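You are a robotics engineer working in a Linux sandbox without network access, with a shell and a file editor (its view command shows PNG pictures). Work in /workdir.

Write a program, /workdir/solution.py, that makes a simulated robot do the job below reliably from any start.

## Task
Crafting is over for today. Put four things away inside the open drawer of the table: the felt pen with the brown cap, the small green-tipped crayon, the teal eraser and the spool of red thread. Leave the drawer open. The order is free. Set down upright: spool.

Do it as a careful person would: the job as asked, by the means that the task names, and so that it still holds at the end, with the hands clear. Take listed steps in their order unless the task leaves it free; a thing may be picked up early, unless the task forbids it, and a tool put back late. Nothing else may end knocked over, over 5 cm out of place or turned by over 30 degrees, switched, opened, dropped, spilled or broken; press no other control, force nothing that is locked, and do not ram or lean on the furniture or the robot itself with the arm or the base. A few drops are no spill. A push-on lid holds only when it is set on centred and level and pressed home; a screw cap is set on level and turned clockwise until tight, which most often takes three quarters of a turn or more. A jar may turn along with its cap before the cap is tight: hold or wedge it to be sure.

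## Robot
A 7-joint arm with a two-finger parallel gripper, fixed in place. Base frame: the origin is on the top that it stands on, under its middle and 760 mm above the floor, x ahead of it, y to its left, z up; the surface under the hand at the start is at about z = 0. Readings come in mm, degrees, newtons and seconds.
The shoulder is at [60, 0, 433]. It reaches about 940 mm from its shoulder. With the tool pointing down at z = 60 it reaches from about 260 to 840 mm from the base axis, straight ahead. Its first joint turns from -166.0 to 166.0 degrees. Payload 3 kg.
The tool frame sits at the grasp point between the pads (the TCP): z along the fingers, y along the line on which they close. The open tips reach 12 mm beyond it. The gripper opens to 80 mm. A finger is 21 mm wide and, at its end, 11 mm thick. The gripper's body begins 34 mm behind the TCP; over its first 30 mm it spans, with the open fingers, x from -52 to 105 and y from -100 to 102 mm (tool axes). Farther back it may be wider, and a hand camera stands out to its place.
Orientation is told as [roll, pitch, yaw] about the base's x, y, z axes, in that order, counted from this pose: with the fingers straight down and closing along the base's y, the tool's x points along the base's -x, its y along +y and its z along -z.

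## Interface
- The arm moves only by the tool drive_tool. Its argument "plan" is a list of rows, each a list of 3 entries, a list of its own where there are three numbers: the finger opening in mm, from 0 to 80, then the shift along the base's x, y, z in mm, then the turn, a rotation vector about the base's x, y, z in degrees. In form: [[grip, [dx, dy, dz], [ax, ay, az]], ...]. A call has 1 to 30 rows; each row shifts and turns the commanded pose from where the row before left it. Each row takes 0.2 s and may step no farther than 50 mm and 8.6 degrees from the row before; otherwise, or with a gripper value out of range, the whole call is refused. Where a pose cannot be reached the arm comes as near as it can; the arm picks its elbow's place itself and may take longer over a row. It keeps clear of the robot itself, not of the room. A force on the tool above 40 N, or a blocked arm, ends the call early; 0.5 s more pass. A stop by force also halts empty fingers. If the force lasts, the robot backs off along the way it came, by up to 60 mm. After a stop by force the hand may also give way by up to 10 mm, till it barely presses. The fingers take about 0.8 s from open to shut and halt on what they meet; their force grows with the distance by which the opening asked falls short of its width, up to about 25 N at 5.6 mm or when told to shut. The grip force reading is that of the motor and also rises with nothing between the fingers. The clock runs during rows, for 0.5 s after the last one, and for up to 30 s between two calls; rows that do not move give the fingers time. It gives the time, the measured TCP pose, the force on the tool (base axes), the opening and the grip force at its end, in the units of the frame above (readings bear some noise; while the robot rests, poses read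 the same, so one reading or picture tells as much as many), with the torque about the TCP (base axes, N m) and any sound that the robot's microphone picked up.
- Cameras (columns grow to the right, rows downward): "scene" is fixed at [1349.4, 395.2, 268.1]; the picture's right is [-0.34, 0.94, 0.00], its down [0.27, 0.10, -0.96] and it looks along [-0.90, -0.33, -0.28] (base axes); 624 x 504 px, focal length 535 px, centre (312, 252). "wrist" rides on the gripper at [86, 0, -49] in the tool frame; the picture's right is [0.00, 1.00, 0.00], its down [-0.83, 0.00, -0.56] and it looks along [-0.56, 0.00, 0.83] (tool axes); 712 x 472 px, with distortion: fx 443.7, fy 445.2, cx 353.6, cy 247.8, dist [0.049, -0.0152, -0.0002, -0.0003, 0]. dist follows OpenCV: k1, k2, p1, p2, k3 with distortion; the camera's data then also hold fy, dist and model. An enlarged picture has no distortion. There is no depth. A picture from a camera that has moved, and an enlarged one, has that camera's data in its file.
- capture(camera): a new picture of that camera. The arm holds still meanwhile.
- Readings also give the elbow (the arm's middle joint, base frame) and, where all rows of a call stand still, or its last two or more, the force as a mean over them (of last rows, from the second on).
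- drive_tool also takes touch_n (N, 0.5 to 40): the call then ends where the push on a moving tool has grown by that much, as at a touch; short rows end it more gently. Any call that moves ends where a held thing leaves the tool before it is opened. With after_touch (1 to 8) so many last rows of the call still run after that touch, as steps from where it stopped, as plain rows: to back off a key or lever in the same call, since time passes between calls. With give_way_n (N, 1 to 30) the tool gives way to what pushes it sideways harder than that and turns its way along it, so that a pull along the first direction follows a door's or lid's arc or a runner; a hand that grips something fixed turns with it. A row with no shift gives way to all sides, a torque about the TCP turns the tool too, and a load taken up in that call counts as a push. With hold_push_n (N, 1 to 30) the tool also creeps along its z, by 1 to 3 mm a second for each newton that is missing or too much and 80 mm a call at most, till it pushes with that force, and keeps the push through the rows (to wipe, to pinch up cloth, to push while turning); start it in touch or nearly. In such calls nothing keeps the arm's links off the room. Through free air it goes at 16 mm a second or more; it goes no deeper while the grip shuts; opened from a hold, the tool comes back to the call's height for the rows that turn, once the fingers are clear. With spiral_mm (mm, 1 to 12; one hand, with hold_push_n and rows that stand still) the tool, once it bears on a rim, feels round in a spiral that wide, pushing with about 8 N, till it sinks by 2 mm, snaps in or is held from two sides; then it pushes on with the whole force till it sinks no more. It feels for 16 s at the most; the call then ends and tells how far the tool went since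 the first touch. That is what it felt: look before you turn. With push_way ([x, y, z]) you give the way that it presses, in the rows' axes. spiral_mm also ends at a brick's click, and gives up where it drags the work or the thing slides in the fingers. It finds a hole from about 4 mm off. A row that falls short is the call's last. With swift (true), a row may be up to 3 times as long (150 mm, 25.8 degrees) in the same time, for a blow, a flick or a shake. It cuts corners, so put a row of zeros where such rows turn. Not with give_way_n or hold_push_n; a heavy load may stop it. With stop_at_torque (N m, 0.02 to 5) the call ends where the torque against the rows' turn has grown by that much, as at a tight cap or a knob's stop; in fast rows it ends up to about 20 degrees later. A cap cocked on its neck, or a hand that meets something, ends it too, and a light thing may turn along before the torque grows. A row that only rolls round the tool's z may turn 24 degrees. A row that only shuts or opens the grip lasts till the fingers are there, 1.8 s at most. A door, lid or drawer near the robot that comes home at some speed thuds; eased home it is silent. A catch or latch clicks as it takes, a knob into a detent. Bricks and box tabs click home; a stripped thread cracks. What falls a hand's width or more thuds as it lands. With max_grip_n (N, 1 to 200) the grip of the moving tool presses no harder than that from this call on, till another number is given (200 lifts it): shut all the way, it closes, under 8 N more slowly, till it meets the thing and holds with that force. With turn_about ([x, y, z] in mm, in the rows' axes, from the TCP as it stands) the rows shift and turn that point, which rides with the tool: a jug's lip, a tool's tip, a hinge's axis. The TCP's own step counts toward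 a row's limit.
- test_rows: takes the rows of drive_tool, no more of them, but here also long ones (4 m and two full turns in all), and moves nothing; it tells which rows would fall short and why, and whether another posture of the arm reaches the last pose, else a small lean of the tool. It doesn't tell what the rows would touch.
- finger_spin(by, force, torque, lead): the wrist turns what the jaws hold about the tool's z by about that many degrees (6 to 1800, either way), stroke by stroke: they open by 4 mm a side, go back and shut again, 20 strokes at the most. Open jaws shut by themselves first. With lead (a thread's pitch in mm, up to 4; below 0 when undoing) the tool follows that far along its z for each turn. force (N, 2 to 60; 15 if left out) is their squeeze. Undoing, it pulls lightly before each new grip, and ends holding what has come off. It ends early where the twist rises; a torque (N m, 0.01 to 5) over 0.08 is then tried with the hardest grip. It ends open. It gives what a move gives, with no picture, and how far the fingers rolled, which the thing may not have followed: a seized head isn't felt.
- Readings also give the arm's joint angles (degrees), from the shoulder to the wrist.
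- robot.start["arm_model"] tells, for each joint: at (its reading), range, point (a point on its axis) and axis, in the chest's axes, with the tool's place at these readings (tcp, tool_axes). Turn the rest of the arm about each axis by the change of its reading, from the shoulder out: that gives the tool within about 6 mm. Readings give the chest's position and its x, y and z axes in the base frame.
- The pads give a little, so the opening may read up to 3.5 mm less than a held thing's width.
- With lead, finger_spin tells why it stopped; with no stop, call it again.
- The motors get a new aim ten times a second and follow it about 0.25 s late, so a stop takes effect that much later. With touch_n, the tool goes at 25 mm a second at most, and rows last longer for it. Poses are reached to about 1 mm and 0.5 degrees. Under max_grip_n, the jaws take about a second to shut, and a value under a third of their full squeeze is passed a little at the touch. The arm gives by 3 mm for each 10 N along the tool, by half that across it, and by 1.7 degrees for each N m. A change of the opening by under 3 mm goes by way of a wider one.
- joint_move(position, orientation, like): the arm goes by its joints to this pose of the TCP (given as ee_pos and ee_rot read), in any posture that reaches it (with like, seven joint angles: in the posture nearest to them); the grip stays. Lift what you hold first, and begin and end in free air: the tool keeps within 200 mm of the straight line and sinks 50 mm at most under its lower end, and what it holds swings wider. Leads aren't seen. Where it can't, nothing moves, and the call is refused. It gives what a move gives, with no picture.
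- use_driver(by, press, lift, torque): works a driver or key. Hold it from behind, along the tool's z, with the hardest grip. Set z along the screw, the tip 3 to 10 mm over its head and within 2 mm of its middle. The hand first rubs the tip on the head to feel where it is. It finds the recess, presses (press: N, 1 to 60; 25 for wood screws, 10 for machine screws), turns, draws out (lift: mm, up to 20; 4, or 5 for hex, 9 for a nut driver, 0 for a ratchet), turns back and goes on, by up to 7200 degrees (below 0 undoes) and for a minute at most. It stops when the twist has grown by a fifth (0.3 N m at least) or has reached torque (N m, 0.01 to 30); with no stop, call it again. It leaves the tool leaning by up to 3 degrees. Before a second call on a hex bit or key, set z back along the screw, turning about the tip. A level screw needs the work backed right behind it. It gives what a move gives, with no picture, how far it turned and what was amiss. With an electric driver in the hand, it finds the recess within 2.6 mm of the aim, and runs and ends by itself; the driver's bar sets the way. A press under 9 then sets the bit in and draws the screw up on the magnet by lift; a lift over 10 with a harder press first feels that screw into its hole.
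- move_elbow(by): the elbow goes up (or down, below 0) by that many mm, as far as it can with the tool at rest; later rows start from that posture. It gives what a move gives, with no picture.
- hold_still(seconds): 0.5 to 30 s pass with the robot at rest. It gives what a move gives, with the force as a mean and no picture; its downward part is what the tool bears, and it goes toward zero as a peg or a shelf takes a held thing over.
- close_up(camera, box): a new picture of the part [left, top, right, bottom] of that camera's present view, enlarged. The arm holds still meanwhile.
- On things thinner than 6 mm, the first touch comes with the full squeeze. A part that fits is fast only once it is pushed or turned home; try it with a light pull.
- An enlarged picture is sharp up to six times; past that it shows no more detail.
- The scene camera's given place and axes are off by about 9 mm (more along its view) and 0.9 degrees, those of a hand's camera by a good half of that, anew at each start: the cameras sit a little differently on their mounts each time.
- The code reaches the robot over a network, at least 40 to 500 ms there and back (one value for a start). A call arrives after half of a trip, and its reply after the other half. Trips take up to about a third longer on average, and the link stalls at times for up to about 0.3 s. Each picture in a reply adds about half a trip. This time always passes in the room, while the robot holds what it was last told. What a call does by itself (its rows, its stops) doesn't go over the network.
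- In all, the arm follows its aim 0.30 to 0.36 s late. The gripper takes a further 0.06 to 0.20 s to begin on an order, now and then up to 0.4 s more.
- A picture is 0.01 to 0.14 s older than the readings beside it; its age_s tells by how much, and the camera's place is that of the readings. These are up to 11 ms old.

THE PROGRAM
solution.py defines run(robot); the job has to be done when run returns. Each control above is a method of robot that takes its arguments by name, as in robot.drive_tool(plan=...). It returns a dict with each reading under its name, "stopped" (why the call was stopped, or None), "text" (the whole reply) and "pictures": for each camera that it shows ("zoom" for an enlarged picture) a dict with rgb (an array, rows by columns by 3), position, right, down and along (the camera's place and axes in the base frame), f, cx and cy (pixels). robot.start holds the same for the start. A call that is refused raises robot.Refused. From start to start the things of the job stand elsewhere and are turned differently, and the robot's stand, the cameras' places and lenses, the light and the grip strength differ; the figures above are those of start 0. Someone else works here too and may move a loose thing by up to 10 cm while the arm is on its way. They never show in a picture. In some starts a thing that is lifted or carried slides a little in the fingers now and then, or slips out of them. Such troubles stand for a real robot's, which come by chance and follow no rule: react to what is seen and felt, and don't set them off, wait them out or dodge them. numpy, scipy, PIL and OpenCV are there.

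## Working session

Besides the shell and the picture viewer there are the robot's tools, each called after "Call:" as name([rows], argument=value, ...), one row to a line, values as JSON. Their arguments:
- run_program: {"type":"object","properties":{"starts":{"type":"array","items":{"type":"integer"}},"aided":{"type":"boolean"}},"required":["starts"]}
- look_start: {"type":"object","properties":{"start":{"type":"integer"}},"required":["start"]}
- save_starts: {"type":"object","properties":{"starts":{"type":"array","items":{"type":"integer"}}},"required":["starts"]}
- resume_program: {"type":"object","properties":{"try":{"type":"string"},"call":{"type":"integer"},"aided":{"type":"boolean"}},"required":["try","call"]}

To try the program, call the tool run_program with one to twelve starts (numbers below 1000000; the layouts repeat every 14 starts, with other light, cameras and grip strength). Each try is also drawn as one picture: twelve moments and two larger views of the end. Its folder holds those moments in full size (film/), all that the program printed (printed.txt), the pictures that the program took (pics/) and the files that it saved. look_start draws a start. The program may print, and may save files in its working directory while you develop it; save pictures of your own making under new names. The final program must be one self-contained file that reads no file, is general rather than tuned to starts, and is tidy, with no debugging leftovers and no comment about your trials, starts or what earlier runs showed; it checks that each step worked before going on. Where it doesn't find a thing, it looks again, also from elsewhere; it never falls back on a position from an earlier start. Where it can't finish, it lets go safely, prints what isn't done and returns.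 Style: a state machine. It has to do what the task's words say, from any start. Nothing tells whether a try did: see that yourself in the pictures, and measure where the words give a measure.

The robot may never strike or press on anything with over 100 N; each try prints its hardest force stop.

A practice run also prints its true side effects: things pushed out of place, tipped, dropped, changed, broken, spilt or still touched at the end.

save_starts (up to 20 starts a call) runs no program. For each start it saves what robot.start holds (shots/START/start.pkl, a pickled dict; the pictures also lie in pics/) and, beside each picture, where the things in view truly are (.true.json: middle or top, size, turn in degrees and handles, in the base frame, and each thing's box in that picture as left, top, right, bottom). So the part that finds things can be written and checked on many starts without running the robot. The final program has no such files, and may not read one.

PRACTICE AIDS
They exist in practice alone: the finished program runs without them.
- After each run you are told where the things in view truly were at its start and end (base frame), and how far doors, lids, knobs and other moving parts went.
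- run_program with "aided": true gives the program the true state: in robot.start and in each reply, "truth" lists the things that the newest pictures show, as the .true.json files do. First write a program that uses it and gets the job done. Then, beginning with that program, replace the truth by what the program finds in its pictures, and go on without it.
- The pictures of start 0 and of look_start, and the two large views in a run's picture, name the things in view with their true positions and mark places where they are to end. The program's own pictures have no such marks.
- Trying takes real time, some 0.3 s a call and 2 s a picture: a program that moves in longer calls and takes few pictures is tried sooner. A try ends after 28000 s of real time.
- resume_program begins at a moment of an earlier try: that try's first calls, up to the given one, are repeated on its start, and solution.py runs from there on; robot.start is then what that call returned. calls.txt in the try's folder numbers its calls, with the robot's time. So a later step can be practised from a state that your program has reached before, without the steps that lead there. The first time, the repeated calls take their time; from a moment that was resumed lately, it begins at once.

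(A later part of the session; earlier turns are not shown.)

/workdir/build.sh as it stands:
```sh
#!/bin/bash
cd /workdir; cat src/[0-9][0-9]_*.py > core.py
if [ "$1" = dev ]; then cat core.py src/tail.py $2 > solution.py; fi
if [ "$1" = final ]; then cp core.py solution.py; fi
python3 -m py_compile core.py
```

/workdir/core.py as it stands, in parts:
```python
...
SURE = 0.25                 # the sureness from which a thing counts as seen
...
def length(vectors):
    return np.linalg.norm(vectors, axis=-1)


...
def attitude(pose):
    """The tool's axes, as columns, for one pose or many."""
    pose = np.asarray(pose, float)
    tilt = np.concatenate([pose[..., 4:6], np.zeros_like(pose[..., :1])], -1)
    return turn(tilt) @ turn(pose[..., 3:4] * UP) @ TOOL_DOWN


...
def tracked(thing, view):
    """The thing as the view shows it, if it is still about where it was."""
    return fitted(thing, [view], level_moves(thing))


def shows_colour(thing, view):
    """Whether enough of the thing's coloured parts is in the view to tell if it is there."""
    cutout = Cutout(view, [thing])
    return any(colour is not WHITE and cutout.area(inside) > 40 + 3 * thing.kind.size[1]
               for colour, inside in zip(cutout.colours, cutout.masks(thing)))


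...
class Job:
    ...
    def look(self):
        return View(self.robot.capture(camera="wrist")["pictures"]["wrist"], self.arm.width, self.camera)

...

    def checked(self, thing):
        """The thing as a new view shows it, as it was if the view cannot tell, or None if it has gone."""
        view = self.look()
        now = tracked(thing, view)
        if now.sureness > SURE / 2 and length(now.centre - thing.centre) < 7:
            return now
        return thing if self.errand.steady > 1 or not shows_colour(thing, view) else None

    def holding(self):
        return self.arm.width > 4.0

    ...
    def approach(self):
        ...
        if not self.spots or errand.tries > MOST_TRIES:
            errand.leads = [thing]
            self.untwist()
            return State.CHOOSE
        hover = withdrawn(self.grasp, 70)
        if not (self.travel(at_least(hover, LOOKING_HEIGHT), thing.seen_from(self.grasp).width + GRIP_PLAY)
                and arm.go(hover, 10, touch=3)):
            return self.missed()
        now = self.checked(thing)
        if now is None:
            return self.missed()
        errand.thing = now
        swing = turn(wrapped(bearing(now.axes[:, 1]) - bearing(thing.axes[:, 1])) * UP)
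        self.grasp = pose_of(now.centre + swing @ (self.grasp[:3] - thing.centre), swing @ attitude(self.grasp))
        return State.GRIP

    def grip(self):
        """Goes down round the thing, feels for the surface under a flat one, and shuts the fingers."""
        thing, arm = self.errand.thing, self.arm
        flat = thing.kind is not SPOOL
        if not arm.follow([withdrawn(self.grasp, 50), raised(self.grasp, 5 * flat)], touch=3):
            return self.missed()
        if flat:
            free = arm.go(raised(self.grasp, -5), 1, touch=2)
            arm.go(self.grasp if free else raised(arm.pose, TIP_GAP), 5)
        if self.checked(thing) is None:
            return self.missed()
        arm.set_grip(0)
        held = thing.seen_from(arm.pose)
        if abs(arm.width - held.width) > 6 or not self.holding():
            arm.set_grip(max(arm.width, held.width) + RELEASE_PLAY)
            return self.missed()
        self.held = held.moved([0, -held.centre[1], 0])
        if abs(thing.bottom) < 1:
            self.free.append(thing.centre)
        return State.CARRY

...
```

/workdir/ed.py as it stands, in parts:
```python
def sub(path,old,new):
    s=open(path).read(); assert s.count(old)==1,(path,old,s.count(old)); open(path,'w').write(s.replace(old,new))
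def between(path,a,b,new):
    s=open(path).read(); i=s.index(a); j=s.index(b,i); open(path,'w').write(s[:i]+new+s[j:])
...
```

```bash
cd /workdir && cat src/50_drawer.py src/60_plan.py
```

```text
# ---------------------------------------------------------------- the drawer

@dataclass(frozen=True, eq=False)
class Drawer:
    """The open drawer. Its axes start at the table's edge: x out to the front panel, y to the left."""
    origin: np.ndarray
    yaw: float
    depth: float = 237.0
    sureness: float = 0.0

    def placed(self, points):
        return self.origin + np.asarray(points, float) @ turn(self.yaw * UP).T

    def local(self, points):
        return (points - self.origin) @ turn(self.yaw * UP)

    @property
    def middle(self):
        return self.placed([(self.depth - WALL) / 2, 0, DRAWER_FLOOR])

    def over(self, points, margin=0.0):
        """Whether the points lie over the open part of the drawer's floor."""
        x, y, _ = np.moveaxis(self.local(points), -1, 0)
        return (x > margin) & (x < self.depth - WALL - margin) & (np.abs(y) < DRAWER_HALF - margin)

    def level_under(self, point):
        """The height of the table, or of the drawer's floor for a point past the table's edge."""
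        return DRAWER_FLOOR if self.local(point[:3])[0] > 0 else 0.0

    def shows(self, points, eye, margin=0.0):
        """Whether points inside can be seen from there, past the walls and the table's edge."""
        def passing(height):
            return points + (eye - points) * ((height - points[..., 2]) / (eye - points)[..., 2])[..., None]
        return (self.over(passing(DRAWER_RIM), margin) & (self.local(passing(0.0))[..., 0] > margin)
                & (self.local(passing(PANEL_TOP))[..., 0] < self.depth - margin))

    def holds(self, thing):
        """Whether the thing is inside, with all of it below the rim."""
        corners = self.local(thing.placed(thing.kind.corners))
        return bool(corners[:, 2].max() < DRAWER_RIM and corners[:, 2].min() > DRAWER_FLOOR - 15
                    and np.abs(corners[:, 1]).max() < DRAWER_HALF + 8 and corners[:, 0].max() < self.depth)

    def bears(self, thing, doubt=0.0):
        """Whether the thing lies in the drawer, on the table, or on something flat like a board."""
        highest = 6 if thing.toppled else 21
        return self.holds(thing) or (-6 - doubt < thing.bottom < highest + doubt and self.local(thing.centre)[0] < 10)

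    def supports(self, view, pixel):
        """The heights of the surfaces on which a thing at this pixel may lie."""
        high, low = view.on_level(pixel, 15.0), view.on_level(pixel, DRAWER_FLOOR + 15)
        on_table = self.local(high)[0] < 15 and length(high[:2]) < 1000
        return [0.0] * bool(on_table) + [DRAWER_FLOOR] * bool(self.shows(low, view.place, -15))


def sketched_drawers(views):
    """The places where a drawer-sized piece of wood seems to stand out over the room's floor."""
    step, reach = 8.0, 1280.0
    axis = np.arange(-reach, reach, step)
    plane = grid(axis, axis, [DRAWER_RIM]).reshape(len(axis), len(axis), 3)
    warmths = [shades_of(cv2.GaussianBlur(view.rgb, (0, 0), 2)) @ np.float32([1, -1, 0]) for view in views]
    samples = np.concatenate([warmth[view.clear][::50] for warmth, view in zip(warmths, views)])
    wood = cv2.threshold(np.uint8(np.clip(samples * 200 + 60, 20, 200)), 0, 1, cv2.THRESH_OTSU)[0] / 200 - 0.3
    total, count = np.zeros((2, len(axis), len(axis)), np.float32)
    for view, warmth in zip(views, warmths):
        glare = view.rgb.max(2) > 240
        values, clear = view.sample(np.clip((warmth - wood) / 0.08, np.where(glare, 0.3, -1), 1), plane)
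        total += values * clear
        count += clear
    woodiness = total / np.maximum(count, 1)

    near = np.arange(-352.0, 353.0, step)
    matches = []
    for yaw in np.arange(-180.0, 180.0, 3.0):
        x, y, _ = (grid(near, near, [0]) @ turn(yaw * UP)).T
        front = Drawer.depth + PANEL
        inside = (x > 0) & (x < front) & (np.abs(y) < DRAWER_HALF + WALL)
        beside = (x > 0) & (x < front + 50) & (np.abs(y) < DRAWER_HALF + WALL + 50) & ~inside
        behind = (x < 0) & (x > -50) & (np.abs(y) < 330)
        pattern = inside / inside.sum() - beside / beside.sum() + 0.3 * behind / behind.sum()
        match = cv2.filter2D(woodiness, -1, np.float32(pattern).reshape(len(near), -1), borderType=cv2.BORDER_CONSTANT)
        cell = np.unravel_index(match.argmax(), match.shape)
        matches.append((match[cell], Drawer(plane[cell] * [1, 1, 0], yaw)))
    drawers = []
    for _, drawer in sorted(matches, key=lambda entry: -entry[0]):
        if all(abs(wrapped(drawer.yaw - other.yaw)) > 10 for other in drawers):
            drawers.append(drawer)
    return drawers[:8]


def fitted_drawer(drawer, views, swing, shift):
    """The drawer, turned and shifted within these limits till its outline lies on edges in the views."""
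    def lines(xs, ys, z):
        points = grid(xs, ys, [z]).reshape(len(xs), len(ys), 3)
        return points if len(xs) < len(ys) else points.swapaxes(0, 1)

    outer = DRAWER_HALF + WALL - ROUNDING
    table = lines([-ROUNDING], np.linspace(-320, 320, 40), -5.0)
    sides = lines(np.linspace(25, drawer.depth - 25, 40), [-outer, outer], DRAWER_RIM)
    front = lines([drawer.depth, drawer.depth + PANEL - ROUNDING], np.linspace(-200, 200, 40), PANEL_TOP)
    views = [view for view in views if view.sample(view.edges, drawer.placed(np.vstack([sides, front])))[1].any()]
    shifts = np.linspace(-shift, shift, 41)
    results = [replace(drawer, sureness=0.0)]
    for yaw in drawer.yaw + np.linspace(-swing, swing, 25 if views else 0):
        trial, found, strengths = replace(drawer, yaw=yaw), [], []
        for group, way in ((table, [1, 0, 0]), (sides, [0, 1, 0]), (front, [1, 0, 0])):
            points = trial.placed(group + np.outer(shifts, way)[:, None, None])
            values, clear = np.array([view.sample(view.edges, points) for view in views]).swapaxes(0, 1)
            strength = ((values * clear).sum((0, 3)) / np.maximum(clear.sum((0, 3)), 20)).mean(1)
            found.append(shifts[strength.argmax()])
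            strengths.append(strength.max())
        results.append(Drawer(trial.placed([found[0], found[1], 0]), yaw, drawer.depth + found[2] - found[0],
                              float(np.prod(strengths) ** (1 / 3))))
    return surest(results)


def found_drawer(views):
    rough = surest(fitted_drawer(drawer, views, 8, 40) for drawer in sketched_drawers(views))
    return fitted_drawer(rough, views, 3, 20)


# ---------------------------------------------------------------- what is in the way

@dataclass(frozen=True, eq=False)
class Box:
    """An upright block with no bottom, given by the middle of its top."""
    top: np.ndarray
    yaw: float
    half: tuple

    def gap(self, points):
        x, y, z = np.tensordot(turn(self.yaw * UP), points - self.top, (0, -1))
        return np.maximum(np.maximum(np.abs(x) - self.half[0], np.abs(y) - self.half[1]), z)


ROBOT_PLATE = Box(np.array([-25.0, 45.0, 100.0]), 0.0, (175.0, 175.0))


def box_round(thing):
    yaw = bearing(thing.axes[:, 1 if thing.upright else 0])
    corners = (thing.placed(thing.kind.corners) - thing.centre) @ turn(yaw * UP)
    return Box(np.append(thing.centre[:2], thing.top), yaw, tuple(np.abs(corners[:, :2]).max(0)))


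def furniture(drawer):
    """The table and the drawer's walls, made thick on their outer sides."""
    thick = 400.0
    tops = [(-thick, 0, 0), (0, DRAWER_HALF + thick, DRAWER_RIM), (0, -DRAWER_HALF - thick, DRAWER_RIM),
            (drawer.depth - WALL + thick, 0, DRAWER_RIM), (drawer.depth + thick, 0, PANEL_TOP)]
    return [Box(top, drawer.yaw, (thick, thick)) for top in drawer.placed(tops)]


class Litter:
    """The flat things on the drawer's floor: patches that are paler than wood, and sharp edges next to them."""

    HEIGHT = 9.0

    def __init__(self, drawer, views):
        self.drawer = drawer
        self.corner = np.array([-40.0, -DRAWER_HALF])
        xs, ys = np.arange(self.corner[0], drawer.depth), np.arange(self.corner[1], DRAWER_HALF)
        floor = drawer.placed(grid(xs, ys, [DRAWER_FLOOR + 5]).reshape(len(xs), len(ys), 3))
        window = cv2.getStructuringElement(cv2.MORPH_ELLIPSE, (29, 29))
        pale, sharp, count = np.zeros((3, len(xs), len(ys)))
        for view in views:
            rgb, clear = view.sample(view.rgb, floor)
            clear &= drawer.shows(floor, view.place, 4) & (xs < drawer.depth - WALL - 4)[:, None]
            blueness = cv2.GaussianBlur(shades_of(rgb)[..., 1], (0, 0), 1.2)
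            pale += clear * cv2.morphologyEx(np.where(clear, blueness, blueness.max()), cv2.MORPH_TOPHAT, window)
            sharp += clear * view.sample(view.edges, floor)[0]
            count += clear
        pale, sharp = pale / np.maximum(count, 1), sharp / np.maximum(count, 1)
        patches = cv2.morphologyEx((pale > 0.09).view(np.uint8), cv2.MORPH_OPEN, np.ones((3, 3), np.uint8))
        taken = (sharp > 0.7) & (cv2.distanceTransform(1 - patches, cv2.DIST_L2, 5) < 20)
        taken = cv2.morphologyEx(taken.view(np.uint8), cv2.MORPH_CLOSE, np.ones((9, 9), np.uint8))
        taken = cv2.erode(taken, None) | (patches & (pale > 0.12))
        self.distance = np.minimum(cv2.distanceTransform(1 - taken, cv2.DIST_L2, 5), 100)

    def gap(self, points):
        cells = np.clip((self.drawer.local(points)[..., :2] - self.corner).astype(int), 0, np.array(self.distance.shape) - 1)
        return np.maximum(self.distance[cells[..., 0], cells[..., 1]], points[..., 2] - DRAWER_FLOOR - self.HEIGHT)


HAND = np.vstack([
    grid([-21, 0, 21], span(-103, 103, 21), [-34]),                         # the underside of its body
    grid([-32, 32], span(-103, 103, 42), [-70, -110]),                      # its flanks
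    grid([-55, -40], [-20, 0, 20], [-50, -95]),                             # the box at its side
    grid([66, 89, 112], [-20, 0, 20], [-49, -95]),                          # the camera
    heading(np.arange(0, 360, 45)) * 50 - 120 * UP, heading(np.arange(0, 360, 45)) * 75 - 175 * UP,
])
WRIST = heading(np.arange(0, 360, 45)) * WRIST_ASIDE - WRIST_BACK * UP     # wherever the forearm may join it


def fingers(opening):
    one = np.vstack([grid(span(-10.5, 10.5, 7), [0, 5.5, 11], [FINGER_TIP]),
                     grid([-10.5, 10.5], [14], [-8]), grid([-10.5, 10.5], [27], [-30])]) + [0, opening / 2, 0]
    return np.vstack([one, one * [1, -1, 1]])


def underside(thing):
    """Points on a thing, close enough together to meet whatever is in the way."""
    x, y, z = np.array(thing.kind.size) / 2
    if thing.kind is SPOOL:
        return thing.placed(np.vstack([rod(-x, x, y), rod(-x, x, y / 2)[::2]]))
    return thing.placed(grid(span(-x, x, 10), span(-y, y, 10), [-z, z]))


def crowding(gap):
    """The cost of coming this near to a loose thing."""
    return shortfall(gap, 15) + 12 * shortfall(np.maximum(gap, 0), 4.5)


@dataclass
class Room:
    """Judges poses of the hand by how well it keeps clear of everything."""
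    drawer: Drawer
    loose: list

    def cost(self, places, axes, working, level):
        """The cost of each place for a hand with these axes; its working points may touch the level below."""
        poses = pose_of(places, np.broadcast_to(axes, (len(places), 3, 3)))
        cost = strain(poses, axes)
        cost[places[:, 2] + (HAND @ axes.T)[:, 2].min() < level + 4] = np.inf
        cost[ROBOT_PLATE.gap(wrist_of(poses, axes)) < 75] = np.inf
        for box in furniture(self.drawer):
            cost[box.gap(places[:, None] + WRIST @ axes.T).min(1) < WRIST_RADIUS] = np.inf
        offsets = np.vstack([HAND, working]) @ axes.T
        fixed = [box for box in furniture(self.drawer) + [ROBOT_PLATE] if box.top[2] > level + 25]
        for obstacle in fixed + self.loose:
            left = np.flatnonzero(np.isfinite(cost))
            gap = obstacle.gap(places[left, None] + offsets).min(1)
            cost[left] += np.where(gap < 5, np.inf, 3 * shortfall(gap - 5, 15)) if obstacle in fixed else crowding(gap)
        return poses, cost


# ---------------------------------------------------------------- where to look from, to grip and to set down

def outlook(drawer, points, distance, slant, present, used):
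    """A pose from which the camera sees the points well, and from elsewhere than the views used."""
    yaw, slants, extra = grid(np.arange(-180, 180, 15), np.arange(6, 56, 7), [0, 30, 70, 130]).T
    axes = pitched(yaw, 34 - slants)
    target = points.mean(0)
    eyes = target - (distance + extra)[:, None] * (axes @ CAMERA_AXES)[..., 2]
    poses = pose_of(eyes - axes @ CAMERA_AT, axes)
    seen = (points - eyes[:, None]) @ (axes @ CAMERA_AXES)
    right, down = np.abs(seen[..., 0] / seen[..., 2]), seen[..., 1] / seen[..., 2]
    visible = (right < 0.75) & (down > -0.5) & (down < np.where(right < 0.22, 0.3, 0.46))
    if target[2] < DRAWER_RIM:
        visible &= drawer.shows(points, eyes[:, None]) | (points[:, 2] >= DRAWER_RIM)
    cost = (2 * strain(poses, axes) + 6 * (1 - visible.mean(1)) + np.abs(slants - slant) / 12 + extra / 60
            + np.abs(poses[:, 3] - present[3]) / 200)
    for view in used:
        cost += 5 * shortfall(length(eyes - view.place), 0.85 * distance)
    back = -drawer.local(poses[:, :3])[:, 0]
    cost[poses[:, 2] < np.where(back < FRONT_STRIP, LOOKING_HEIGHT, CLUTTER_HEIGHT)] = np.inf
    cost[(back > BACK_LIMIT) | (poses[:, 0] < ROBOT_PLATE.top[0] - 75)] = np.inf
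    cost[ROBOT_PLATE.gap(poses[:, None, :3] + HAND @ axes.swapaxes(1, 2)).min(1) < 60] = np.inf
    return poses[cost.argmin()] if np.isfinite(cost.min()) else None


def grip_attitudes(thing):
    """Tool axes in which the fingers can shut on the thing, each with a cost."""
    yaws = np.arange(0.0, 360.0, 15.0) if thing.upright else bearing(thing.axes[:, 0]) + np.array([0.0, 180.0])
    rolls = [0, -10, 10, -20, 20]
    options = [(yaw, pitch, roll, abs(pitch) / 6 + abs(roll) / 4)
               for yaw, pitch, roll in grid(yaws, [0, -10, 10, -20, 20, 30], rolls)]
    if thing.toppled:
        # Only from a steep grip can it be stood up; any other, also by its ends, serves to shift it.
        options += [(yaw + 90, pitch, 0, abs(pitch) / 6) for yaw, pitch in grid(yaws, [0, -20, 20, 30, 40])]
        options = [(*angles, cost + 10) for *angles, cost in options]
        options += [(yaw, pitch, roll, abs(roll) / 8) for yaw, pitch, roll in grid(yaws, STEEP_PITCHES, rolls)]
    return [(turn(roll * heading(yaw)) @ pitched(yaw, pitch), cost) for yaw, pitch, roll, cost in options]


def grasps(thing, room, present):
    """The costs and poses at which the open fingers stand round the thing, the best first."""
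    shifts = np.array([0.0] if thing.kind is SPOOL else [0.0, -0.1, 0.1, -0.2, 0.2]) * thing.kind.size[0]
    middles = thing.centre + np.outer(shifts, thing.axes[:, 0])
    first_part = thing.axes[:, 0] * thing.kind.parts[0][1][:, 0].mean()
    options = []
    for axes, awkward in grip_attitudes(thing):
        working = fingers(thing.seen_from(pose_of(thing.centre, axes)).width + GRIP_PLAY)
        height = thing.bottom + thing.tips - (working @ axes.T)[:, 2].min()
        places = middles + np.outer((height - middles[:, 2]) / axes[2, 2], axes[:, 2])
        poses, cost = room.cost(places, axes, working, thing.bottom)
        hidden = axes[:, 0] @ first_part < -1
        options += zip(cost + awkward + np.abs(shifts) / 15 + 0.3 * hidden + np.abs(poses[:, 3] - present[3]) / 600, poses)
    return sorted((option for option in options if np.isfinite(option[0])), key=lambda option: option[0])


def levelled(held, upright, slack=0.0):
    """The tool axes, as near to straight down as may be, in which a held thing stands or lies, but for the slack."""
    along = TOOL_DOWN @ held.axes[:, 0]
    along = along * np.copysign(1, along[2])
    wanted = UP if upright else heading(bearing(along))
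    pivot = np.cross(along, wanted)
    angle = max(np.degrees(np.arctan2(length(pivot), along @ wanted)) - slack, 0)
    return turn(pivot * angle / max(length(pivot), 1e-9)) @ TOOL_DOWN


def first_of_each(cells):
    return np.sort(np.unique(np.floor(cells), axis=0, return_index=True)[1])


class Spots:
    """The poses, with their costs, that set a held thing down at the places in the attitudes; the best first."""

    def __init__(self, held, room, places, attitudes):
        self.held = held
        tips = fingers(held.width + RELEASE_PLAY)
        working = np.vstack([tips, underside(held)])
        found = []
        for axes, awkward in attitudes:
            bottom = (held.placed(held.kind.corners) @ axes[2]).min()
            lowest = min(bottom, (tips @ axes[2]).min())
            poses, cost = room.cost(places - lowest * UP, axes, working, places[0, 2])
            found.append(np.column_stack([cost + awkward + (bottom - lowest) / 4, poses])[np.isfinite(cost)])
        found = np.vstack(found)
        found = found[found[:, 0].argsort()]
        found = found[first_of_each(found[:, 1:5] / [10, 10, 999, 20])][:900]
        self.costs, self.poses = found[:, 0], found[:, 1:]

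    @cached_property
    def points(self):
        """For each pose, the low parts of the hand and of the thing."""
        offsets = np.vstack([fingers(self.held.width + RELEASE_PLAY), underside(self.held), HAND[HAND[:, 2] > -55]])
        return self.poses[:, None, :3] + offsets @ attitude(self.poses).swapaxes(1, 2)

    def box(self, index):
        return box_round(self.held.carried_to(self.poses[index]))

    def varied(self):
        """The numbers of the best poses that differ clearly from one another."""
        return first_of_each(self.poses[:, :4] / [25, 25, 999, 30])[:40]


def drawer_spots(held, room):
    drawer = room.drawer
    floor = drawer.placed(grid(span(20, drawer.depth - 30, 7), span(30 - DRAWER_HALF, DRAWER_HALF - 30, 7),
                               [DRAWER_FLOOR]))
    spins = turn(np.outer(drawer.yaw + np.arange(0.0, 360.0, 10.0), UP))
    attitudes = [(spin @ levelled(held, held.kind is SPOOL), 0.0) for spin in spins]
    if held.kind is not SPOOL:
        reach_out = turn(8 * np.cross(heading(azimuth(drawer.middle)), UP))
        attitudes += [(reach_out @ axes, 1.0) for axes, _ in attitudes]
        slope = abs(held.axes[2, 0]) * held.kind.size[0]
        attitudes += [(spin @ TOOL_DOWN, slope / 8) for spin in spins if slope > 3]
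    return Spots(held, room, floor, attitudes)


def usual_hold(kind):
    """How a thing of this kind lies between the fingers, in tool axes."""
    thing = Thing(kind, np.zeros(3), turn(kind.postures[0])).resting_on(0.0)
    return thing.seen_from(raised(np.zeros(6), FINGER_TIP + thing.tips))


def best_spots(held, later, room):
    """Poses for setting the held thing into the drawer, ranked by the room that they leave for the later kinds too."""
    own = drawer_spots(held, room)
    others = [spots for spots in (drawer_spots(usual_hold(kind), room) for kind in later) if len(spots.costs)]
    ranked = []
    for index in own.varied():
        total, boxes = own.costs[index], [own.box(index)]
        for spots in others:
            costs = spots.costs + sum(crowding(box.gap(spots.points).min(1)) for box in boxes)
            total += costs.min()
            boxes.append(spots.box(costs.argmin()))
        ranked.append((total, index))
    return [own.poses[index] for _, index in sorted(ranked)]


def table_spots(held, room, free):
    """Poses for standing a toppled thing up near a free place on the table, or else for laying it there handily."""
    drawer = room.drawer
    local = drawer.local(np.vstack([place + grid([-25, 0, 25], [-25, 0, 25], [0]) for place in free]))
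    places = drawer.placed(np.minimum(local, [-60, np.inf, 0]) * [1, 1, 0])
    spins = turn(np.outer(np.arange(0.0, 360.0, 15.0), UP))
    standing, lying = levelled(held, True, slack=RIGHTS_ITSELF), levelled(held, False)
    if -standing[2, 2] > np.cos(np.radians(max(STEEP_PITCHES) + 3)):
        attitudes = [(axes, 1 + axes[:, 2] @ heading(drawer.yaw)) for axes in spins @ standing]
    else:
        sideways = heading(azimuth(places.mean(0)) + 90)
        attitudes = [(axes, 3 * abs(sideways @ axes @ held.axes[:, 0])) for axes in spins @ lying]
    spots = Spots(held, room, places, attitudes)
    return list(spots.poses[spots.varied()])


def way_between(start, end, drawer):
    """Poses from start to end that keep over the table or the drawer."""
    if drawer.level_under(start) == drawer.level_under(end):
        return swept(start, end, 25)
    gates = np.tile(end, (7, 1))
    gates[:, :3] = drawer.placed(grid([-45], np.linspace(-150, 150, 7), [end[2]]))
    gates[:, 3] = azimuth(gates) + np.clip(gates[:, 3] - azimuth(gates), ROLL[0] + 1, ROLL[1] - 1)
    detour = length(gates[:, :2] - start[:2]) + length(gates[:, :2] - end[:2])
    gate = brought_in_reach(gates[(np.minimum(strain(gates, attitude(gates)), 9) + detour / 200).argmin()])
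    return np.vstack([swept(start, gate, 25), swept(gate, end, 25)])
```

```bash
cd /workdir && cat src/tail.py ed.py tr.sh dbg.py; ls runs; ls runs/014_start8 runs/014_start8/pics | head -30
```

```text
# ======== development log (not part of the final program)
import pickle, time, traceback
HOOKS={}
def run(robot):
    np.set_printoptions(precision=1,suppress=True,linewidth=200)
    job=Job(robot); LOG=[]; F=open('trace.txt','w'); cur=['']; notes=[]
    def P(*a): print(*a,file=F); F.flush()
    cap=robot.capture
    class Proxy:
        def __getattr__(s,n): return getattr(robot,n)
        def capture(s,**k):
            r=cap(**k); e=job.errand
            LOG.append(dict(tag=cur[0],pic=r['pictures']['wrist'],truth=r.get('truth'),pose=job.arm.pose,width=job.arm.width,
                kind=e.kind.name if e else None,thing=(e.thing.centre,e.thing.axes) if e and e.thing else None,held=(job.held.centre,job.held.axes) if job.held else None))
            P('   pic',len(LOG)-1,job.arm.pose); return r
        def drive_tool(s,**k):
            r=robot.drive_tool(**k)
            if r['stopped'] or r.get('sound') or k.get('touch_n'): P('   drive',len(k['plan']),k.get('touch_n'),r['ee_pos'],'w',r['gripper_width'],'F',r['contact_force'],(r['stopped'] or '').replace('the force on the tool changed by as much as was asked','TOUCH').split('; the comm')[0][:150],r.get('sound') or '')
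            if r['stopped'] and 'as much as was asked' not in r['stopped']: notes.append(cur[0]+':'+r['stopped'][18:60])
            extra=[x for x in r if x not in KEYS and not x.startswith('stopped')]
            if extra: P('   keys',{x:r[x] for x in extra})
            if any(x.startswith('out of reach') for x in r): notes.append(cur[0]+':short')
            return r
        def move_elbow(s,**k):
            r=robot.move_elbow(**k); P('   elbow',np.int32(job.arm.reading['joint angles']),np.int32(r['joint angles'])); return r
        def joint_move(s,**k):
            try: return robot.joint_move(**k)
            except robot.Refused as e: P('   joint_move refused',str(e)[:150]); raise
        def test_rows(s,**k):
            r=robot.test_rows(**k)
            if 'every row' not in r['text']: P('   test',r['text'][:150])
            return r
    KEYS={"stops so far","joints allow a turn about the tool's z of",'clock','ee_pos','ee_rot','contact_force','ft_torque','gripper_width','grasp_force','joint angles','elbow','chest position','chest axes','stopped','text','pictures','truth','mean force'}
    job.robot=job.arm.robot=Proxy()
    seq=[]
    def wrap(name):
        f=getattr(job,name)
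        def g():
            cur[0]=name; t=time.process_time()
            if 'pre_'+name in HOOKS: HOOKS['pre_'+name](job)
            r=f(); e=job.errand; th=e.thing if e else None
            if name in('carry','set_down') and job.held and 'truth' in robot.start:
                job.look(); h=job.held.carried_to(job.arm.pose); nm={'spool':'thread spool'}.get(e.kind.name,e.kind.name)
                c=h.centre-(14.25*h.axes[:,0] if e.kind is PEN else 0)
                tr=min((x for x in LOG[-1]['truth'] if x['name']==nm),key=lambda x:length(x['centre']-c),default=None)
                if tr:
                    d=(tr['centre']-c); P('  inhand',d,'tilt',tr.get('tilt'))
                    if length(d)>3.5: notes.append('%s slid %s tilt %s'%(nm,d.round(),tr.get('tilt')))
            P(name,'->',r.name,'t',job.arm.reading['clock'],'cpu %.1f'%(time.process_time()-t),e.kind.name if e else '',*((th.centre,'yaw %.0f'%bearing(th.axes[:,0]),'up' if th.upright else '','s %.2f'%th.sureness) if th else ()),'w',job.arm.width,'j',np.int32(job.arm.reading['joint angles']))
            if name=='survey':
                P('  mount',job.camera.mount,'drawer',job.drawer.origin,'%.1f %.1f %.2f'%(job.drawer.yaw,job.drawer.depth,job.drawer.sureness))
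            if name in('survey','search'):
                for e in job.errands: P('  ',e.kind.name,[(np.int32(x.centre).tolist(),round(x.sureness,2)) for x in e.leads],'dbl',[np.int32(x.centre).tolist() for x in e.doubles])
            if name=='approach' and r is not State.CHOOSE: P('  grasp',job.grasp,'spot',job.spots[0],job.drawer.local(job.spots[0][:3]))
            if name!='choose': seq.append((e.kind.name[:2].upper()+':' if name=='locate' else '')+name[:3])
            return r
        setattr(job,name,g)
    for s in State:
        if s is not State.DONE: wrap(s.name.lower())
    try: job.run()
    except Exception: P(traceback.format_exc()); print('CRASH',traceback.format_exc()[-400:])
    print(' '.join(seq).replace('loc app gri car set let ins','ok'),notes or '')
    d=job.drawer
    pickle.dump(dict(log=LOG,mount=job.camera.mount,drawer=(d.origin,d.yaw,d.depth) if d else None),open('log.pkl','wb'))
def sub(path,old,new):
    s=open(path).read(); assert s.count(old)==1,(path,old,s.count(old)); open(path,'w').write(s.replace(old,new))
def between(path,a,b,new):
    s=open(path).read(); i=s.index(a); j=s.index(b,i); open(path,'w').write(s[:i]+new+s[j:])
H,A,C,T,D,P,J=('src/%s.py'%n for n in '10_head 20_arm 30_camera 40_things 50_drawer 60_plan 70_job'.split())
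#!/bin/bash
# compact trace: tr.sh run [from] [n]
grep -v "^choose\|^   pic" runs/$1/trace.txt | awk '!/^   drive/ || /TOUCH|stopped|thud|click/' | sed -e 's/  */ /g' -e 's/ j \[.*//' -e 's/cpu [0-9.]* //' -e 's/stopped in row//' | cut -c1-190 | tail -n +${2:-1} | head -n ${3:-200}
import core
from core import *
from data import *
np.set_printoptions(precision=2,suppress=True,linewidth=200)
def explain(t,v):
    c=Cutout(v,[t]); c.adapted(t); blur=1+2*v.scale(t.centre); out=[]
    for colour,ev,con,inside in zip(c.colours,c.evidence,c.contrasts,c.masks(t)):
        if c.area(inside)<12: out.append('-'); continue
        sh=np.median(c.shades[inside&(ev>=np.median(ev[inside]))],axis=0)
        d=c.distance(inside); around=c.clear&(d<blur+5)&(d>blur)
        out.append('A %d lvl %.2f in %.2f spill %.2f tint %.2f warm %.2f br %.1f %s'%(c.area(inside),np.percentile(con[inside],75),ev[inside].mean(),np.percentile(ev[around],80) if around.any() else 0,sh[0]+.8*sh[1],sh[0]-sh[1],sh[2],'ok' if colour.fits(sh) else 'HUE'))
    return ' | '.join(out)
def run_views(run):
    D=pickle.load(open(f'runs/{run}/log.pkl','rb')); cam=Camera(); cam.mount=D['mount']; cam.calibrated=True
    return D['log'],[View(r['pic'],r['width'],cam) for r in D['log']],Drawer(*D['drawer']) if D['drawer'] else None
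BYNAME={k.name:k for k in KINDS}
def overlay(v,t,col=(255,0,255),im=None):
    im=v.rgb.copy() if im is None else im
    for _,pts in t.kind.parts: cv2.polylines(im,[cv2.convexHull(np.int32(v.pixels(t.placed(pts))*4))],True,col,1,cv2.LINE_AA,2)
    return im
002_start1
003_start0
004_start0
005_start0
006_start11
007_start0
007_start1
007_start11
007_start13
007_start2
007_start3
007_start4
007_start5
007_start6
007_start7
007_start8
007_start9
008_start11
009_start11
010_start0
010_start7
011_start0
011_start11
011_start13
011_start2
011_start7
011_start8
012_start11
013_start11
014_start10
014_start11
014_start12
014_start13
014_start7
014_start8
runs/014_start8:
calls.txt
film
film.png
log.pkl
pics
printed.txt
solution.py
trace.txt

runs/014_start8/pics:
000_scene.json
000_scene.png
000_wrist.json
000_wrist.png
006_wrist.json
006_wrist.png
008_wrist.json
008_wrist.png
010_wrist.json
010_wrist.png
013_wrist.json
013_wrist.png
015_wrist.json
015_wrist.png
017_wrist.json
017_wrist.png
020_wrist.json
020_wrist.png
022_wrist.json
```

```bash
cd /workdir && python3 - <<'E'
from ed import *
between(J,'    def checked(self','    def holding','''    def checked(self, thing, leeway):
        """The thing as a new view shows it, as it was if the view cannot tell, or None if it has gone.

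        The leeway tells how far off it may seem, along each of the tool's axes.
        """
        view = self.look()
        now = tracked(thing, view)
        if now.sureness > SURE / 2 and length((now.centre - thing.centre) @ attitude(self.arm.pose) / leeway) < 1:
            return now
        return thing if self.errand.steady > 1 or not shows_colour(thing, view) else None

''')
sub(J,'now = self.checked(thing)','now = self.checked(thing, leeway=[7, 7, 7])')
sub(J,'if self.checked(thing) is None:','if self.checked(thing, leeway=[20, 6, 20]) is None:')
E
./build.sh dev
```

```text
(no output)
```

Call:
run_program(starts=[8,10,12,0,1,2,3,4,5,6,9], aided=true)

```text
start 8: the program ran to its end; ended at 366 s after 187 calls; force stops 0; side effects: none; picture: runs/015_start8/film.png
truly, at the start (base frame, mm): felt pen middle [337.0, -251.0, 21.0], turned -127.0 degrees; table left drawer top [700.0, 200.0, -113.0], turned 180.0 degrees; crayon middle [653.0, -79.0, 4.0], turned -62.0 degrees; eraser middle [781.0, 7.0, 6.0], turned 164.0 degrees; thread spool middle [690.0, 78.0, 22.0], turned 43.0 degrees; crayon middle [588.0, 245.0, -109.0], turned 157.0 degrees; left table drawer middle [700.0, 213.0, -90.0], slid to 310.0 (shut 0.0, open 310.0)
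truly, at the end (base frame, mm): felt pen middle [697.0, 250.0, -108.0], turned -40.0 degrees; table left drawer top [700.0, 200.0, -113.0], turned 180.0 degrees; crayon middle [653.0, 270.0, -109.0], turned -100.0 degrees; eraser middle [728.0, 211.0, -107.0], turned -70.0 degrees; thread spool middle [623.0, 257.0, -91.0], turned 72.0 degrees; crayon middle [588.0, 245.0, -109.0], turned 157.0 degrees; pen cap middle [646.0, 190.0, -107.0], turned -40.0 degrees; left table drawer middle [700.0, 213.0, -90.0], slid to 310.0 (shut 0.0, open 310.0)
truly, parts that move: left table drawer slides from 0 (shut) to 310 (open) mm: 310 at the start, 310 to 310 on the way, 310 at the end; glue gun trigger turns from 0 (shut) to 24 (open) degrees: -0 at the start, -0 to -0 on the way, -0 at the end; wire stand turns from 0 (shut) to 125 (open) degrees: -0 at the start, -0 to -0 on the way, -0 at the end
All four things are in the drawer.
sur sea FE:ok CR:ok ER:ok SP:ok SP:loc fin

start 10: the program ran to its end; ended at 397 s after 199 calls; force stops 0; side effects: none; picture: runs/015_start10/film.png
truly, at the start (base frame, mm): felt pen middle [337.0, -252.0, 21.0], turned -127.0 degrees; table left drawer top [700.0, 200.0, -113.0], turned 180.0 degrees; crayon middle [384.0, -111.0, 4.0], turned 21.0 degrees; eraser middle [500.0, -4.0, 6.0], turned -158.0 degrees; thread spool middle [428.0, -10.0, 22.0], turned 158.0 degrees; card fence middle [399.0, -250.0, 16.0], turned 144.0 degrees; pen cap middle [274.0, -204.0, 22.0], turned -127.0 degrees; crayon middle [589.0, 244.0, -109.0], turned 157.0 degrees; left table drawer middle [700.0, 213.0, -90.0], slid to 310.0 (shut 0.0, open 310.0)
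truly, at the end (base frame, mm): felt pen middle [689.0, 247.0, -108.0], turned -40.0 degrees; table left drawer top [700.0, 200.0, -113.0], turned 180.0 degrees; crayon middle [645.0, 269.0, -109.0], turned 90.0 degrees; eraser middle [715.0, 204.0, -107.0], turned 100.0 degrees; thread spool middle [749.0, 213.0, -91.0], turned 43.0 degrees; pen cap middle [639.0, 187.0, -107.0], turned -40.0 degrees; crayon middle [589.0, 244.0, -109.0], turned 157.0 degrees; card fence middle [399.0, -250.0, 16.0], turned 144.0 degrees; left table drawer middle [700.0, 213.0, -90.0], slid to 310.0 (shut 0.0, open 310.0)
truly, parts that move: left table drawer slides from 0 (shut) to 310 (open) mm: 310 at the start, 310 to 310 on the way, 310 at the end; glue gun trigger turns from 0 (shut) to 24 (open) degrees: -0 at the start, -0 to -0 on the way, -0 at the end; wire stand turns from 0 (shut) to 125 (open) degrees: -0 at the start, -0 to -0 on the way, -0 at the end; right table drawer slides from 0 (shut) to 310 (open) mm: 0 at the start, 0 to 0 on the way, 0 at the end
All four things are in the drawer.
sur FE:ok CR:loc app gri CR:loc app ER:ok SP:ok SP:loc CR:ok SP:loc fin

start 12: the program ran to its end; ended at 402 s after 192 calls; force stops 0; side effects: none; picture: runs/015_start12/film.png
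truly, at the start (base frame, mm): felt pen middle [337.0, -252.0, 21.0], turned -127.0 degrees; table left drawer top [700.0, 200.0, -113.0], turned 180.0 degrees; crayon middle [681.0, 99.0, 4.0], turned -173.0 degrees; eraser middle [505.0, 13.0, 6.0], turned 128.0 degrees; thread spool middle [496.0, -101.0, 22.0], turned -99.0 degrees; card fence middle [399.0, -250.0, 16.0], turned 144.0 degrees; bamboo board middle [384.0, -312.0, 8.0], turned 173.0 degrees; pen cap middle [274.0, -204.0, 22.0], turned -127.0 degrees; art brush middle [817.0, -262.0, 5.0], turned -176.0 degrees; art brush middle [805.0, -292.0, 5.0], turned -179.0 degrees
truly, at the end (base frame, mm): felt pen middle [692.0, 248.0, -108.0], turned -40.0 degrees; table left drawer top [700.0, 200.0, -113.0], turned 180.0 degrees; crayon middle [652.0, 268.0, -109.0], turned -100.0 degrees; eraser middle [731.0, 210.0, -107.0], turned -70.0 degrees; thread spool middle [626.0, 271.0, -91.0], turned -9.0 degrees; crayon middle [589.0, 244.0, -109.0], turned 157.0 degrees; pen cap middle [641.0, 188.0, -107.0], turned -40.0 degrees; left table drawer middle [700.0, 213.0, -90.0], slid to 310.0 (shut 0.0, open 310.0)
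truly, parts that move: wire stand turns from 0 (shut) to 125 (open) degrees: -0 at the start, -0 to -0 on the way, -0 at the end; left table drawer slides from 0 (shut) to 310 (open) mm: 310 at the start, 310 to 310 on the way, 310 at the end; right table drawer slides from 0 (shut) to 310 (open) mm: 0 at the start, 0 to 0 on the way, 0 at the end
All four things are in the drawer.
sur FE:ok CR:loc app gri CR:ok ER:ok SP:ok SP:loc fin

start 0: the program ran to its end; ended at 354 s after 174 calls; force stops 0; side effects: none; picture: runs/015_start0/film.png
truly, at the start (base frame, mm): felt pen middle [287.0, -252.0, 21.0], turned -127.0 degrees; table left drawer top [650.0, 200.0, -113.0], turned 180.0 degrees; crayon middle [613.0, 51.0, 4.0], turned -107.0 degrees; eraser middle [464.0, -14.0, 6.0], turned -117.0 degrees; thread spool middle [521.0, 40.0, 22.0], turned 30.0 degrees; card fence middle [349.0, -250.0, 16.0], turned 144.0 degrees; pen cap middle [224.0, -204.0, 22.0], turned -127.0 degrees
truly, at the end (base frame, mm): felt pen middle [622.0, 257.0, -108.0], turned -30.0 degrees; table left drawer top [650.0, 200.0, -113.0], turned 180.0 degrees; crayon middle [663.0, 213.0, -109.0], turned 109.0 degrees; eraser middle [721.0, 214.0, -107.0], turned 120.0 degrees; thread spool middle [576.0, 256.0, -91.0], turned 121.0 degrees; pen cap middle [583.0, 189.0, -107.0], turned -30.0 degrees; crayon middle [539.0, 244.0, -109.0], turned 157.0 degrees; left table drawer middle [650.0, 213.0, -90.0], slid to 310.0 (shut 0.0, open 310.0)
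truly, parts that move: glue gun trigger turns from 0 (shut) to 24 (open) degrees: -0 at the start, -0 to -0 on the way, -0 at the end; wire stand turns from 0 (shut) to 125 (open) degrees: -0 at the start, -0 to -0 on the way, -0 at the end; left table drawer slides from 0 (shut) to 310 (open) mm: 310 at the start, 310 to 310 on the way, 310 at the end; right table drawer slides from 0 (shut) to 310 (open) mm: 0 at the start, 0 to 0 on the way, 0 at the end
All four things are in the drawer.
sur FE:ok CR:ok ER:ok SP:ok SP:loc fin

start 1: the program ran to its end; ended at 358 s after 170 calls; force stops 0; side effects: none; picture: runs/015_start1/film.png
truly, at the start (base frame, mm): felt pen middle [345.0, -10.0, 21.0], turned -82.0 degrees; table left drawer top [283.0, 566.0, -113.0], turned -135.0 degrees; crayon middle [220.0, 332.0, 4.0], turned -18.0 degrees; eraser middle [411.0, 354.0, 6.0], turned -58.0 degrees; thread spool middle [454.0, 488.0, 22.0], turned 70.0 degrees; crayon middle [172.0, 518.0, -109.0], turned -158.0 degrees; left table drawer middle [273.0, 575.0, -90.0], slid to 310.0 (shut 0.0, open 310.0)
truly, at the end (base frame, mm): felt pen middle [237.0, 588.0, -108.0], turned 5.0 degrees; table left drawer top [283.0, 566.0, -113.0], turned -135.0 degrees; crayon middle [311.0, 647.0, -109.0], turned -85.0 degrees; eraser middle [190.0, 573.0, -107.0], turned -45.0 degrees; thread spool middle [277.0, 611.0, -91.0], turned -25.0 degrees; pen cap middle [244.0, 510.0, -107.0], turned 5.0 degrees; crayon middle [172.0, 518.0, -109.0], turned -158.0 degrees; left table drawer middle [273.0, 575.0, -90.0], slid to 310.0 (shut 0.0, open 310.0)
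truly, parts that move: left table drawer slides from 0 (shut) to 310 (open) mm: 310 at the start, 310 to 310 on the way, 310 at the end; wire stand turns from 0 (shut) to 125 (open) degrees: -0 at the start, -0 to -0 on the way, -0 at the end; right table drawer slides from 0 (shut) to 310 (open) mm: 0 at the start, 0 to 0 on the way, 0 at the end
All four things are in the drawer.
sur FE:ok CR:ok ER:ok SP:ok SP:loc fin

start 2: the program ran to its end; ended at 434 s after 202 calls; force stops 0; side effects: none; picture: runs/015_start2/film.png
truly, at the start (base frame, mm): felt pen middle [25.0, -380.0, 21.0], turned -172.0 degrees; table left drawer top [601.0, -318.0, -113.0], turned 135.0 degrees; crayon middle [301.0, -414.0, 4.0], turned -56.0 degrees; eraser middle [332.0, -302.0, 6.0], turned 179.0 degrees; thread spool middle [374.0, -366.0, 22.0], turned 115.0 degrees; crayon middle [554.0, -208.0, -109.0], turned 112.0 degrees; left table drawer middle [610.0, -309.0, -90.0], slid to 310.0 (shut 0.0, open 310.0)
truly, at the end (base frame, mm): felt pen middle [623.0, -271.0, -108.0], turned -85.0 degrees; table left drawer top [601.0, -318.0, -113.0], turned 135.0 degrees; crayon middle [659.0, -359.0, -109.0], turned 65.0 degrees; eraser middle [621.0, -320.0, -107.0], turned 65.0 degrees; thread spool middle [602.0, -220.0, -91.0], turned -155.0 degrees; crayon middle [554.0, -208.0, -109.0], turned 112.0 degrees; pen cap middle [545.0, -278.0, -107.0], turned -85.0 degrees; left table drawer middle [610.0, -309.0, -90.0], slid to 310.0 (shut 0.0, open 310.0)
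truly, parts that move: left table drawer slides from 0 (shut) to 310 (open) mm: 310 at the start, 310 to 310 on the way, 310 at the end; glue gun trigger turns from 0 (shut) to 24 (open) degrees: -0 at the start, -0 to -0 on the way, -0 at the end; wire stand turns from 0 (shut) to 125 (open) degrees: -0 at the start, -0 to -0 on the way, -0 at the end
All four things are in the drawer.
sur FE:ok CR:loc app ER:ok SP:ok SP:loc CR:loc app gri CR:ok SP:loc fin

start 3: the program ran to its end; ended at 421 s after 188 calls; force stops 0; side effects: none; picture: runs/015_start3/film.png
truly, at the start (base frame, mm): felt pen middle [25.0, -380.0, 21.0], turned -172.0 degrees; table left drawer top [601.0, -318.0, -113.0], turned 135.0 degrees; crayon middle [447.0, -508.0, 4.0], turned 31.0 degrees; eraser middle [305.0, -307.0, 6.0], turned 86.0 degrees; thread spool middle [196.0, -255.0, 22.0], turned 35.0 degrees; card fence middle [70.0, -424.0, 16.0], turned 99.0 degrees; pen cap middle [14.0, -303.0, 22.0], turned -172.0 degrees; bamboo board middle [16.0, -456.0, 8.0], turned 128.0 degrees
truly, at the end (base frame, mm): felt pen middle [596.0, -276.0, -108.0], turned 95.0 degrees; table left drawer top [601.0, -318.0, -113.0], turned 135.0 degrees; crayon middle [656.0, -363.0, -109.0], turned -115.0 degrees; eraser middle [615.0, -326.0, -107.0], turned -115.0 degrees; thread spool middle [610.0, -224.0, -91.0], turned 36.0 degrees; crayon middle [554.0, -208.0, -109.0], turned 112.0 degrees; left table drawer middle [610.0, -309.0, -90.0], slid to 310.0 (shut 0.0, open 310.0)
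truly, parts that move: left table drawer slides from 0 (shut) to 310 (open) mm: 310 at the start, 310 to 310 on the way, 310 at the end; right table drawer slides from 0 (shut) to 310 (open) mm: 0 at the start, 0 to 0 on the way, 0 at the end; wire stand turns from 0 (shut) to 125 (open) degrees: -0 at the start, -0 to -0 on the way, -0 at the end
All four things are in the drawer.
sur FE:loc app gri FE:ok CR:ok ER:ok SP:ok SP:loc fin

start 4: the program ran to its end; ended at 447 s after 208 calls; force stops 0; side effects: none; picture: runs/015_start4/film.png
truly, at the start (base frame, mm): felt pen middle [380.0, 25.0, 21.0], turned -82.0 degrees; table left drawer top [318.0, 601.0, -113.0], turned -135.0 degrees; crayon middle [341.0, 471.0, 4.0], turned -80.0 degrees; eraser middle [504.0, 579.0, 6.0], turned -60.0 degrees; thread spool middle [342.0, 247.0, 22.0], turned -136.0 degrees; card fence middle [424.0, 70.0, 16.0], turned -171.0 degrees; pen cap middle [303.0, 14.0, 22.0], turned -82.0 degrees; bamboo board middle [456.0, 16.0, 8.0], turned -142.0 degrees; left table drawer middle [309.0, 610.0, -90.0], slid to 310.0 (shut 0.0, open 310.0); art brush middle [728.0, 357.0, 5.0], turned -131.0 degrees; crayon middle [208.0, 554.0, -109.0], turned -158.0 degrees; art brush middle [740.0, 327.0, 5.0], turned -134.0 degrees; sponge middle [728.0, 460.0, 16.0]
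truly, at the end (base frame, mm): felt pen middle [276.0, 628.0, -108.0], turned 5.0 degrees; table left drawer top [318.0, 601.0, -113.0], turned -135.0 degrees; crayon middle [350.0, 637.0, -109.0], turned 155.0 degrees; eraser middle [227.0, 614.0, -107.0], turned -35.0 degrees; thread spool middle [315.0, 623.0, -91.0], turned 82.0 degrees; crayon middle [208.0, 554.0, -109.0], turned -158.0 degrees; pen cap middle [283.0, 550.0, -107.0], turned 5.0 degrees; left table drawer middle [309.0, 610.0, -90.0], slid to 310.0 (shut 0.0, open 310.0)
truly, parts that move: left table drawer slides from 0 (shut) to 310 (open) mm: 310 at the start, 310 to 310 on the way, 310 at the end; wire stand turns from 0 (shut) to 125 (open) degrees: -0 at the start, -0 to -0 on the way, -0 at the end; right table drawer slides from 0 (shut) to 310 (open) mm: 0 at the start, 0 to 0 on the way, 0 at the end; sharpener crank turns from 0 (shut) to 360 (open) degrees: 0 at the start, 0 to 0 on the way, 0 at the end
The spool slipped out of the fingers.
All four things are in the drawer.
sur FE:ok CR:ok ER:loc app gri ER:ok SP:loc app gri car SP:ok SP:loc fin ['carry: the held thing left the tool; the command']

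start 5: the program ran to its end; ended at 427 s after 187 calls; force stops 0; side effects: none; picture: runs/015_start5/film.png
truly, at the start (base frame, mm): felt pen middle [380.0, 25.0, 21.0], turned -82.0 degrees; table left drawer top [318.0, 601.0, -113.0], turned -135.0 degrees; crayon middle [371.0, 246.0, 4.0], turned 33.0 degrees; eraser middle [441.0, 433.0, 6.0], turned 104.0 degrees; thread spool middle [445.0, 567.0, 22.0], turned -172.0 degrees; card fence middle [424.0, 70.0, 16.0], turned -171.0 degrees; bamboo board middle [456.0, 16.0, 8.0], turned -142.0 degrees; pen cap middle [303.0, 14.0, 22.0], turned -82.0 degrees; foam crumb middle [667.0, -33.0, 3.0], turned -70.0 degrees; long foam slab middle [590.0, -138.0, 11.0], turned -141.0 degrees; foam egg middle [754.0, 45.0, 27.0], turned 155.0 degrees; craft chick middle [719.0, -32.0, 38.0], turned -149.0 degrees; art brush middle [740.0, 327.0, 5.0], turned -134.0 degrees; art brush middle [728.0, 357.0, 5.0], turned -131.0 degrees; foam ball middle [793.0, 93.0, 20.0], turned -135.0 degrees
truly, at the end (base frame, mm): felt pen middle [275.0, 637.0, -108.0], turned 15.0 degrees; table left drawer top [318.0, 601.0, -113.0], turned -135.0 degrees; crayon middle [245.0, 608.0, -109.0], turned -65.0 degrees; eraser middle [331.0, 634.0, -107.0], turned -25.0 degrees; thread spool middle [227.0, 587.0, -91.0], turned -78.0 degrees; crayon middle [208.0, 554.0, -109.0], turned -158.0 degrees; pen cap middle [296.0, 562.0, -107.0], turned 15.0 degrees; left table drawer middle [309.0, 610.0, -90.0], slid to 310.0 (shut 0.0, open 310.0)
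truly, parts that move: glue gun trigger turns from 0 (shut) to 24 (open) degrees: -0 at the start, -0 to -0 on the way, -0 at the end; left table drawer slides from 0 (shut) to 310 (open) mm: 310 at the start, 310 to 310 on the way, 310 at the end; wire stand turns from 0 (shut) to 125 (open) degrees: -0 at the start, -0 to -0 on the way, -0 at the end; right table drawer slides from 0 (shut) to 310 (open) mm: 0 at the start, 0 to 0 on the way, 0 at the end; socket switch turns from -11 (shut) to 11 (open) degrees: -11 at the start, -11 to -11 on the way, -11 at the end
All four things are in the drawer.
sur FE:ok CR:ok ER:ok SP:loc SP:ok SP:loc fin ['eraser slid [-4.  2. -2.] tilt 1', 'eraser slid [-4.  2. -1.] tilt 1', 'thread spool slid [-0. -0. -7.] tilt 1', 'thread spool slid [-0. -0. -9.] tilt 1']

start 6: the program ran to its end; ended at 372 s after 180 calls; force stops 0; side effects: none; picture: runs/015_start6/film.png
truly, at the start (base frame, mm): felt pen middle [380.0, 25.0, 21.0], turned -82.0 degrees; table left drawer top [318.0, 601.0, -113.0], turned -135.0 degrees; crayon middle [240.0, 341.0, 4.0], turned -32.0 degrees; eraser middle [366.0, 460.0, 6.0], turned -135.0 degrees; thread spool middle [392.0, 366.0, 22.0], turned -47.0 degrees; card fence middle [424.0, 70.0, 16.0], turned -171.0 degrees; pen cap middle [303.0, 14.0, 22.0], turned -82.0 degrees; bamboo board middle [456.0, 16.0, 8.0], turned -142.0 degrees; art brush middle [728.0, 357.0, 5.0], turned -131.0 degrees; art brush middle [740.0, 327.0, 5.0], turned -134.0 degrees; foam crumb middle [667.0, -33.0, 3.0], turned -70.0 degrees; foam egg middle [754.0, 45.0, 27.0], turned 155.0 degrees
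truly, at the end (base frame, mm): felt pen middle [280.0, 642.0, -108.0], turned 15.0 degrees; table left drawer top [318.0, 601.0, -113.0], turned -135.0 degrees; crayon middle [234.0, 617.0, -109.0], turned -45.0 degrees; eraser middle [336.0, 631.0, -107.0], turned -25.0 degrees; thread spool middle [227.0, 587.0, -91.0], turned 69.0 degrees; crayon middle [208.0, 554.0, -109.0], turned -158.0 degrees; pen cap middle [300.0, 567.0, -107.0], turned 15.0 degrees; left table drawer middle [309.0, 610.0, -90.0], slid to 310.0 (shut 0.0, open 310.0)
truly, parts that move: glue gun trigger turns from 0 (shut) to 24 (open) degrees: -0 at the start, -0 to -0 on the way, -0 at the end; left table drawer slides from 0 (shut) to 310 (open) mm: 310 at the start, 310 to 310 on the way, 310 at the end; wire stand turns from 0 (shut) to 125 (open) degrees: -0 at the start, -0 to -0 on the way, -0 at the end; right table drawer slides from 0 (shut) to 310 (open) mm: 0 at the start, 0 to 0 on the way, 0 at the end
All four things are in the drawer.
sur FE:ok CR:ok ER:ok SP:ok SP:loc fin

start 9: the program ran to its end; ended at 386 s after 174 calls; force stops 0; side effects: none; picture: runs/015_start9/film.png
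truly, at the start (base frame, mm): felt pen middle [451.0, 96.0, 21.0], turned -82.0 degrees; table left drawer top [389.0, 672.0, -113.0], turned -135.0 degrees; crayon middle [496.0, 554.0, 4.0], turned -62.0 degrees; eraser middle [404.0, 531.0, 6.0], turned -73.0 degrees; thread spool middle [398.0, 312.0, 22.0], turned -38.0 degrees
truly, at the end (base frame, mm): felt pen middle [328.0, 678.0, -108.0], turned 5.0 degrees; table left drawer top [389.0, 672.0, -113.0], turned -135.0 degrees; crayon middle [380.0, 666.0, -109.0], turned 145.0 degrees; eraser middle [283.0, 675.0, -107.0], turned -45.0 degrees; thread spool middle [357.0, 648.0, -91.0], turned -152.0 degrees; pen cap middle [335.0, 600.0, -107.0], turned 5.0 degrees
truly, parts that move: glue gun trigger turns from 0 (shut) to 24 (open) degrees: -0 at the start, -0 to -0 on the way, -0 at the end; socket switch turns from -11 (shut) to 11 (open) degrees: -11 at the start, -11 to -11 on the way, -11 at the end; left table drawer slides from 0 (shut) to 310 (open) mm: 310 at the start, 310 to 310 on the way, 310 at the end; wire stand turns from 0 (shut) to 125 (open) degrees: -0 at the start, -0 to -0 on the way, -0 at the end
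All four things are in the drawer.
sur FE:ok CR:ok ER:ok SP:ok SP:loc fin
```

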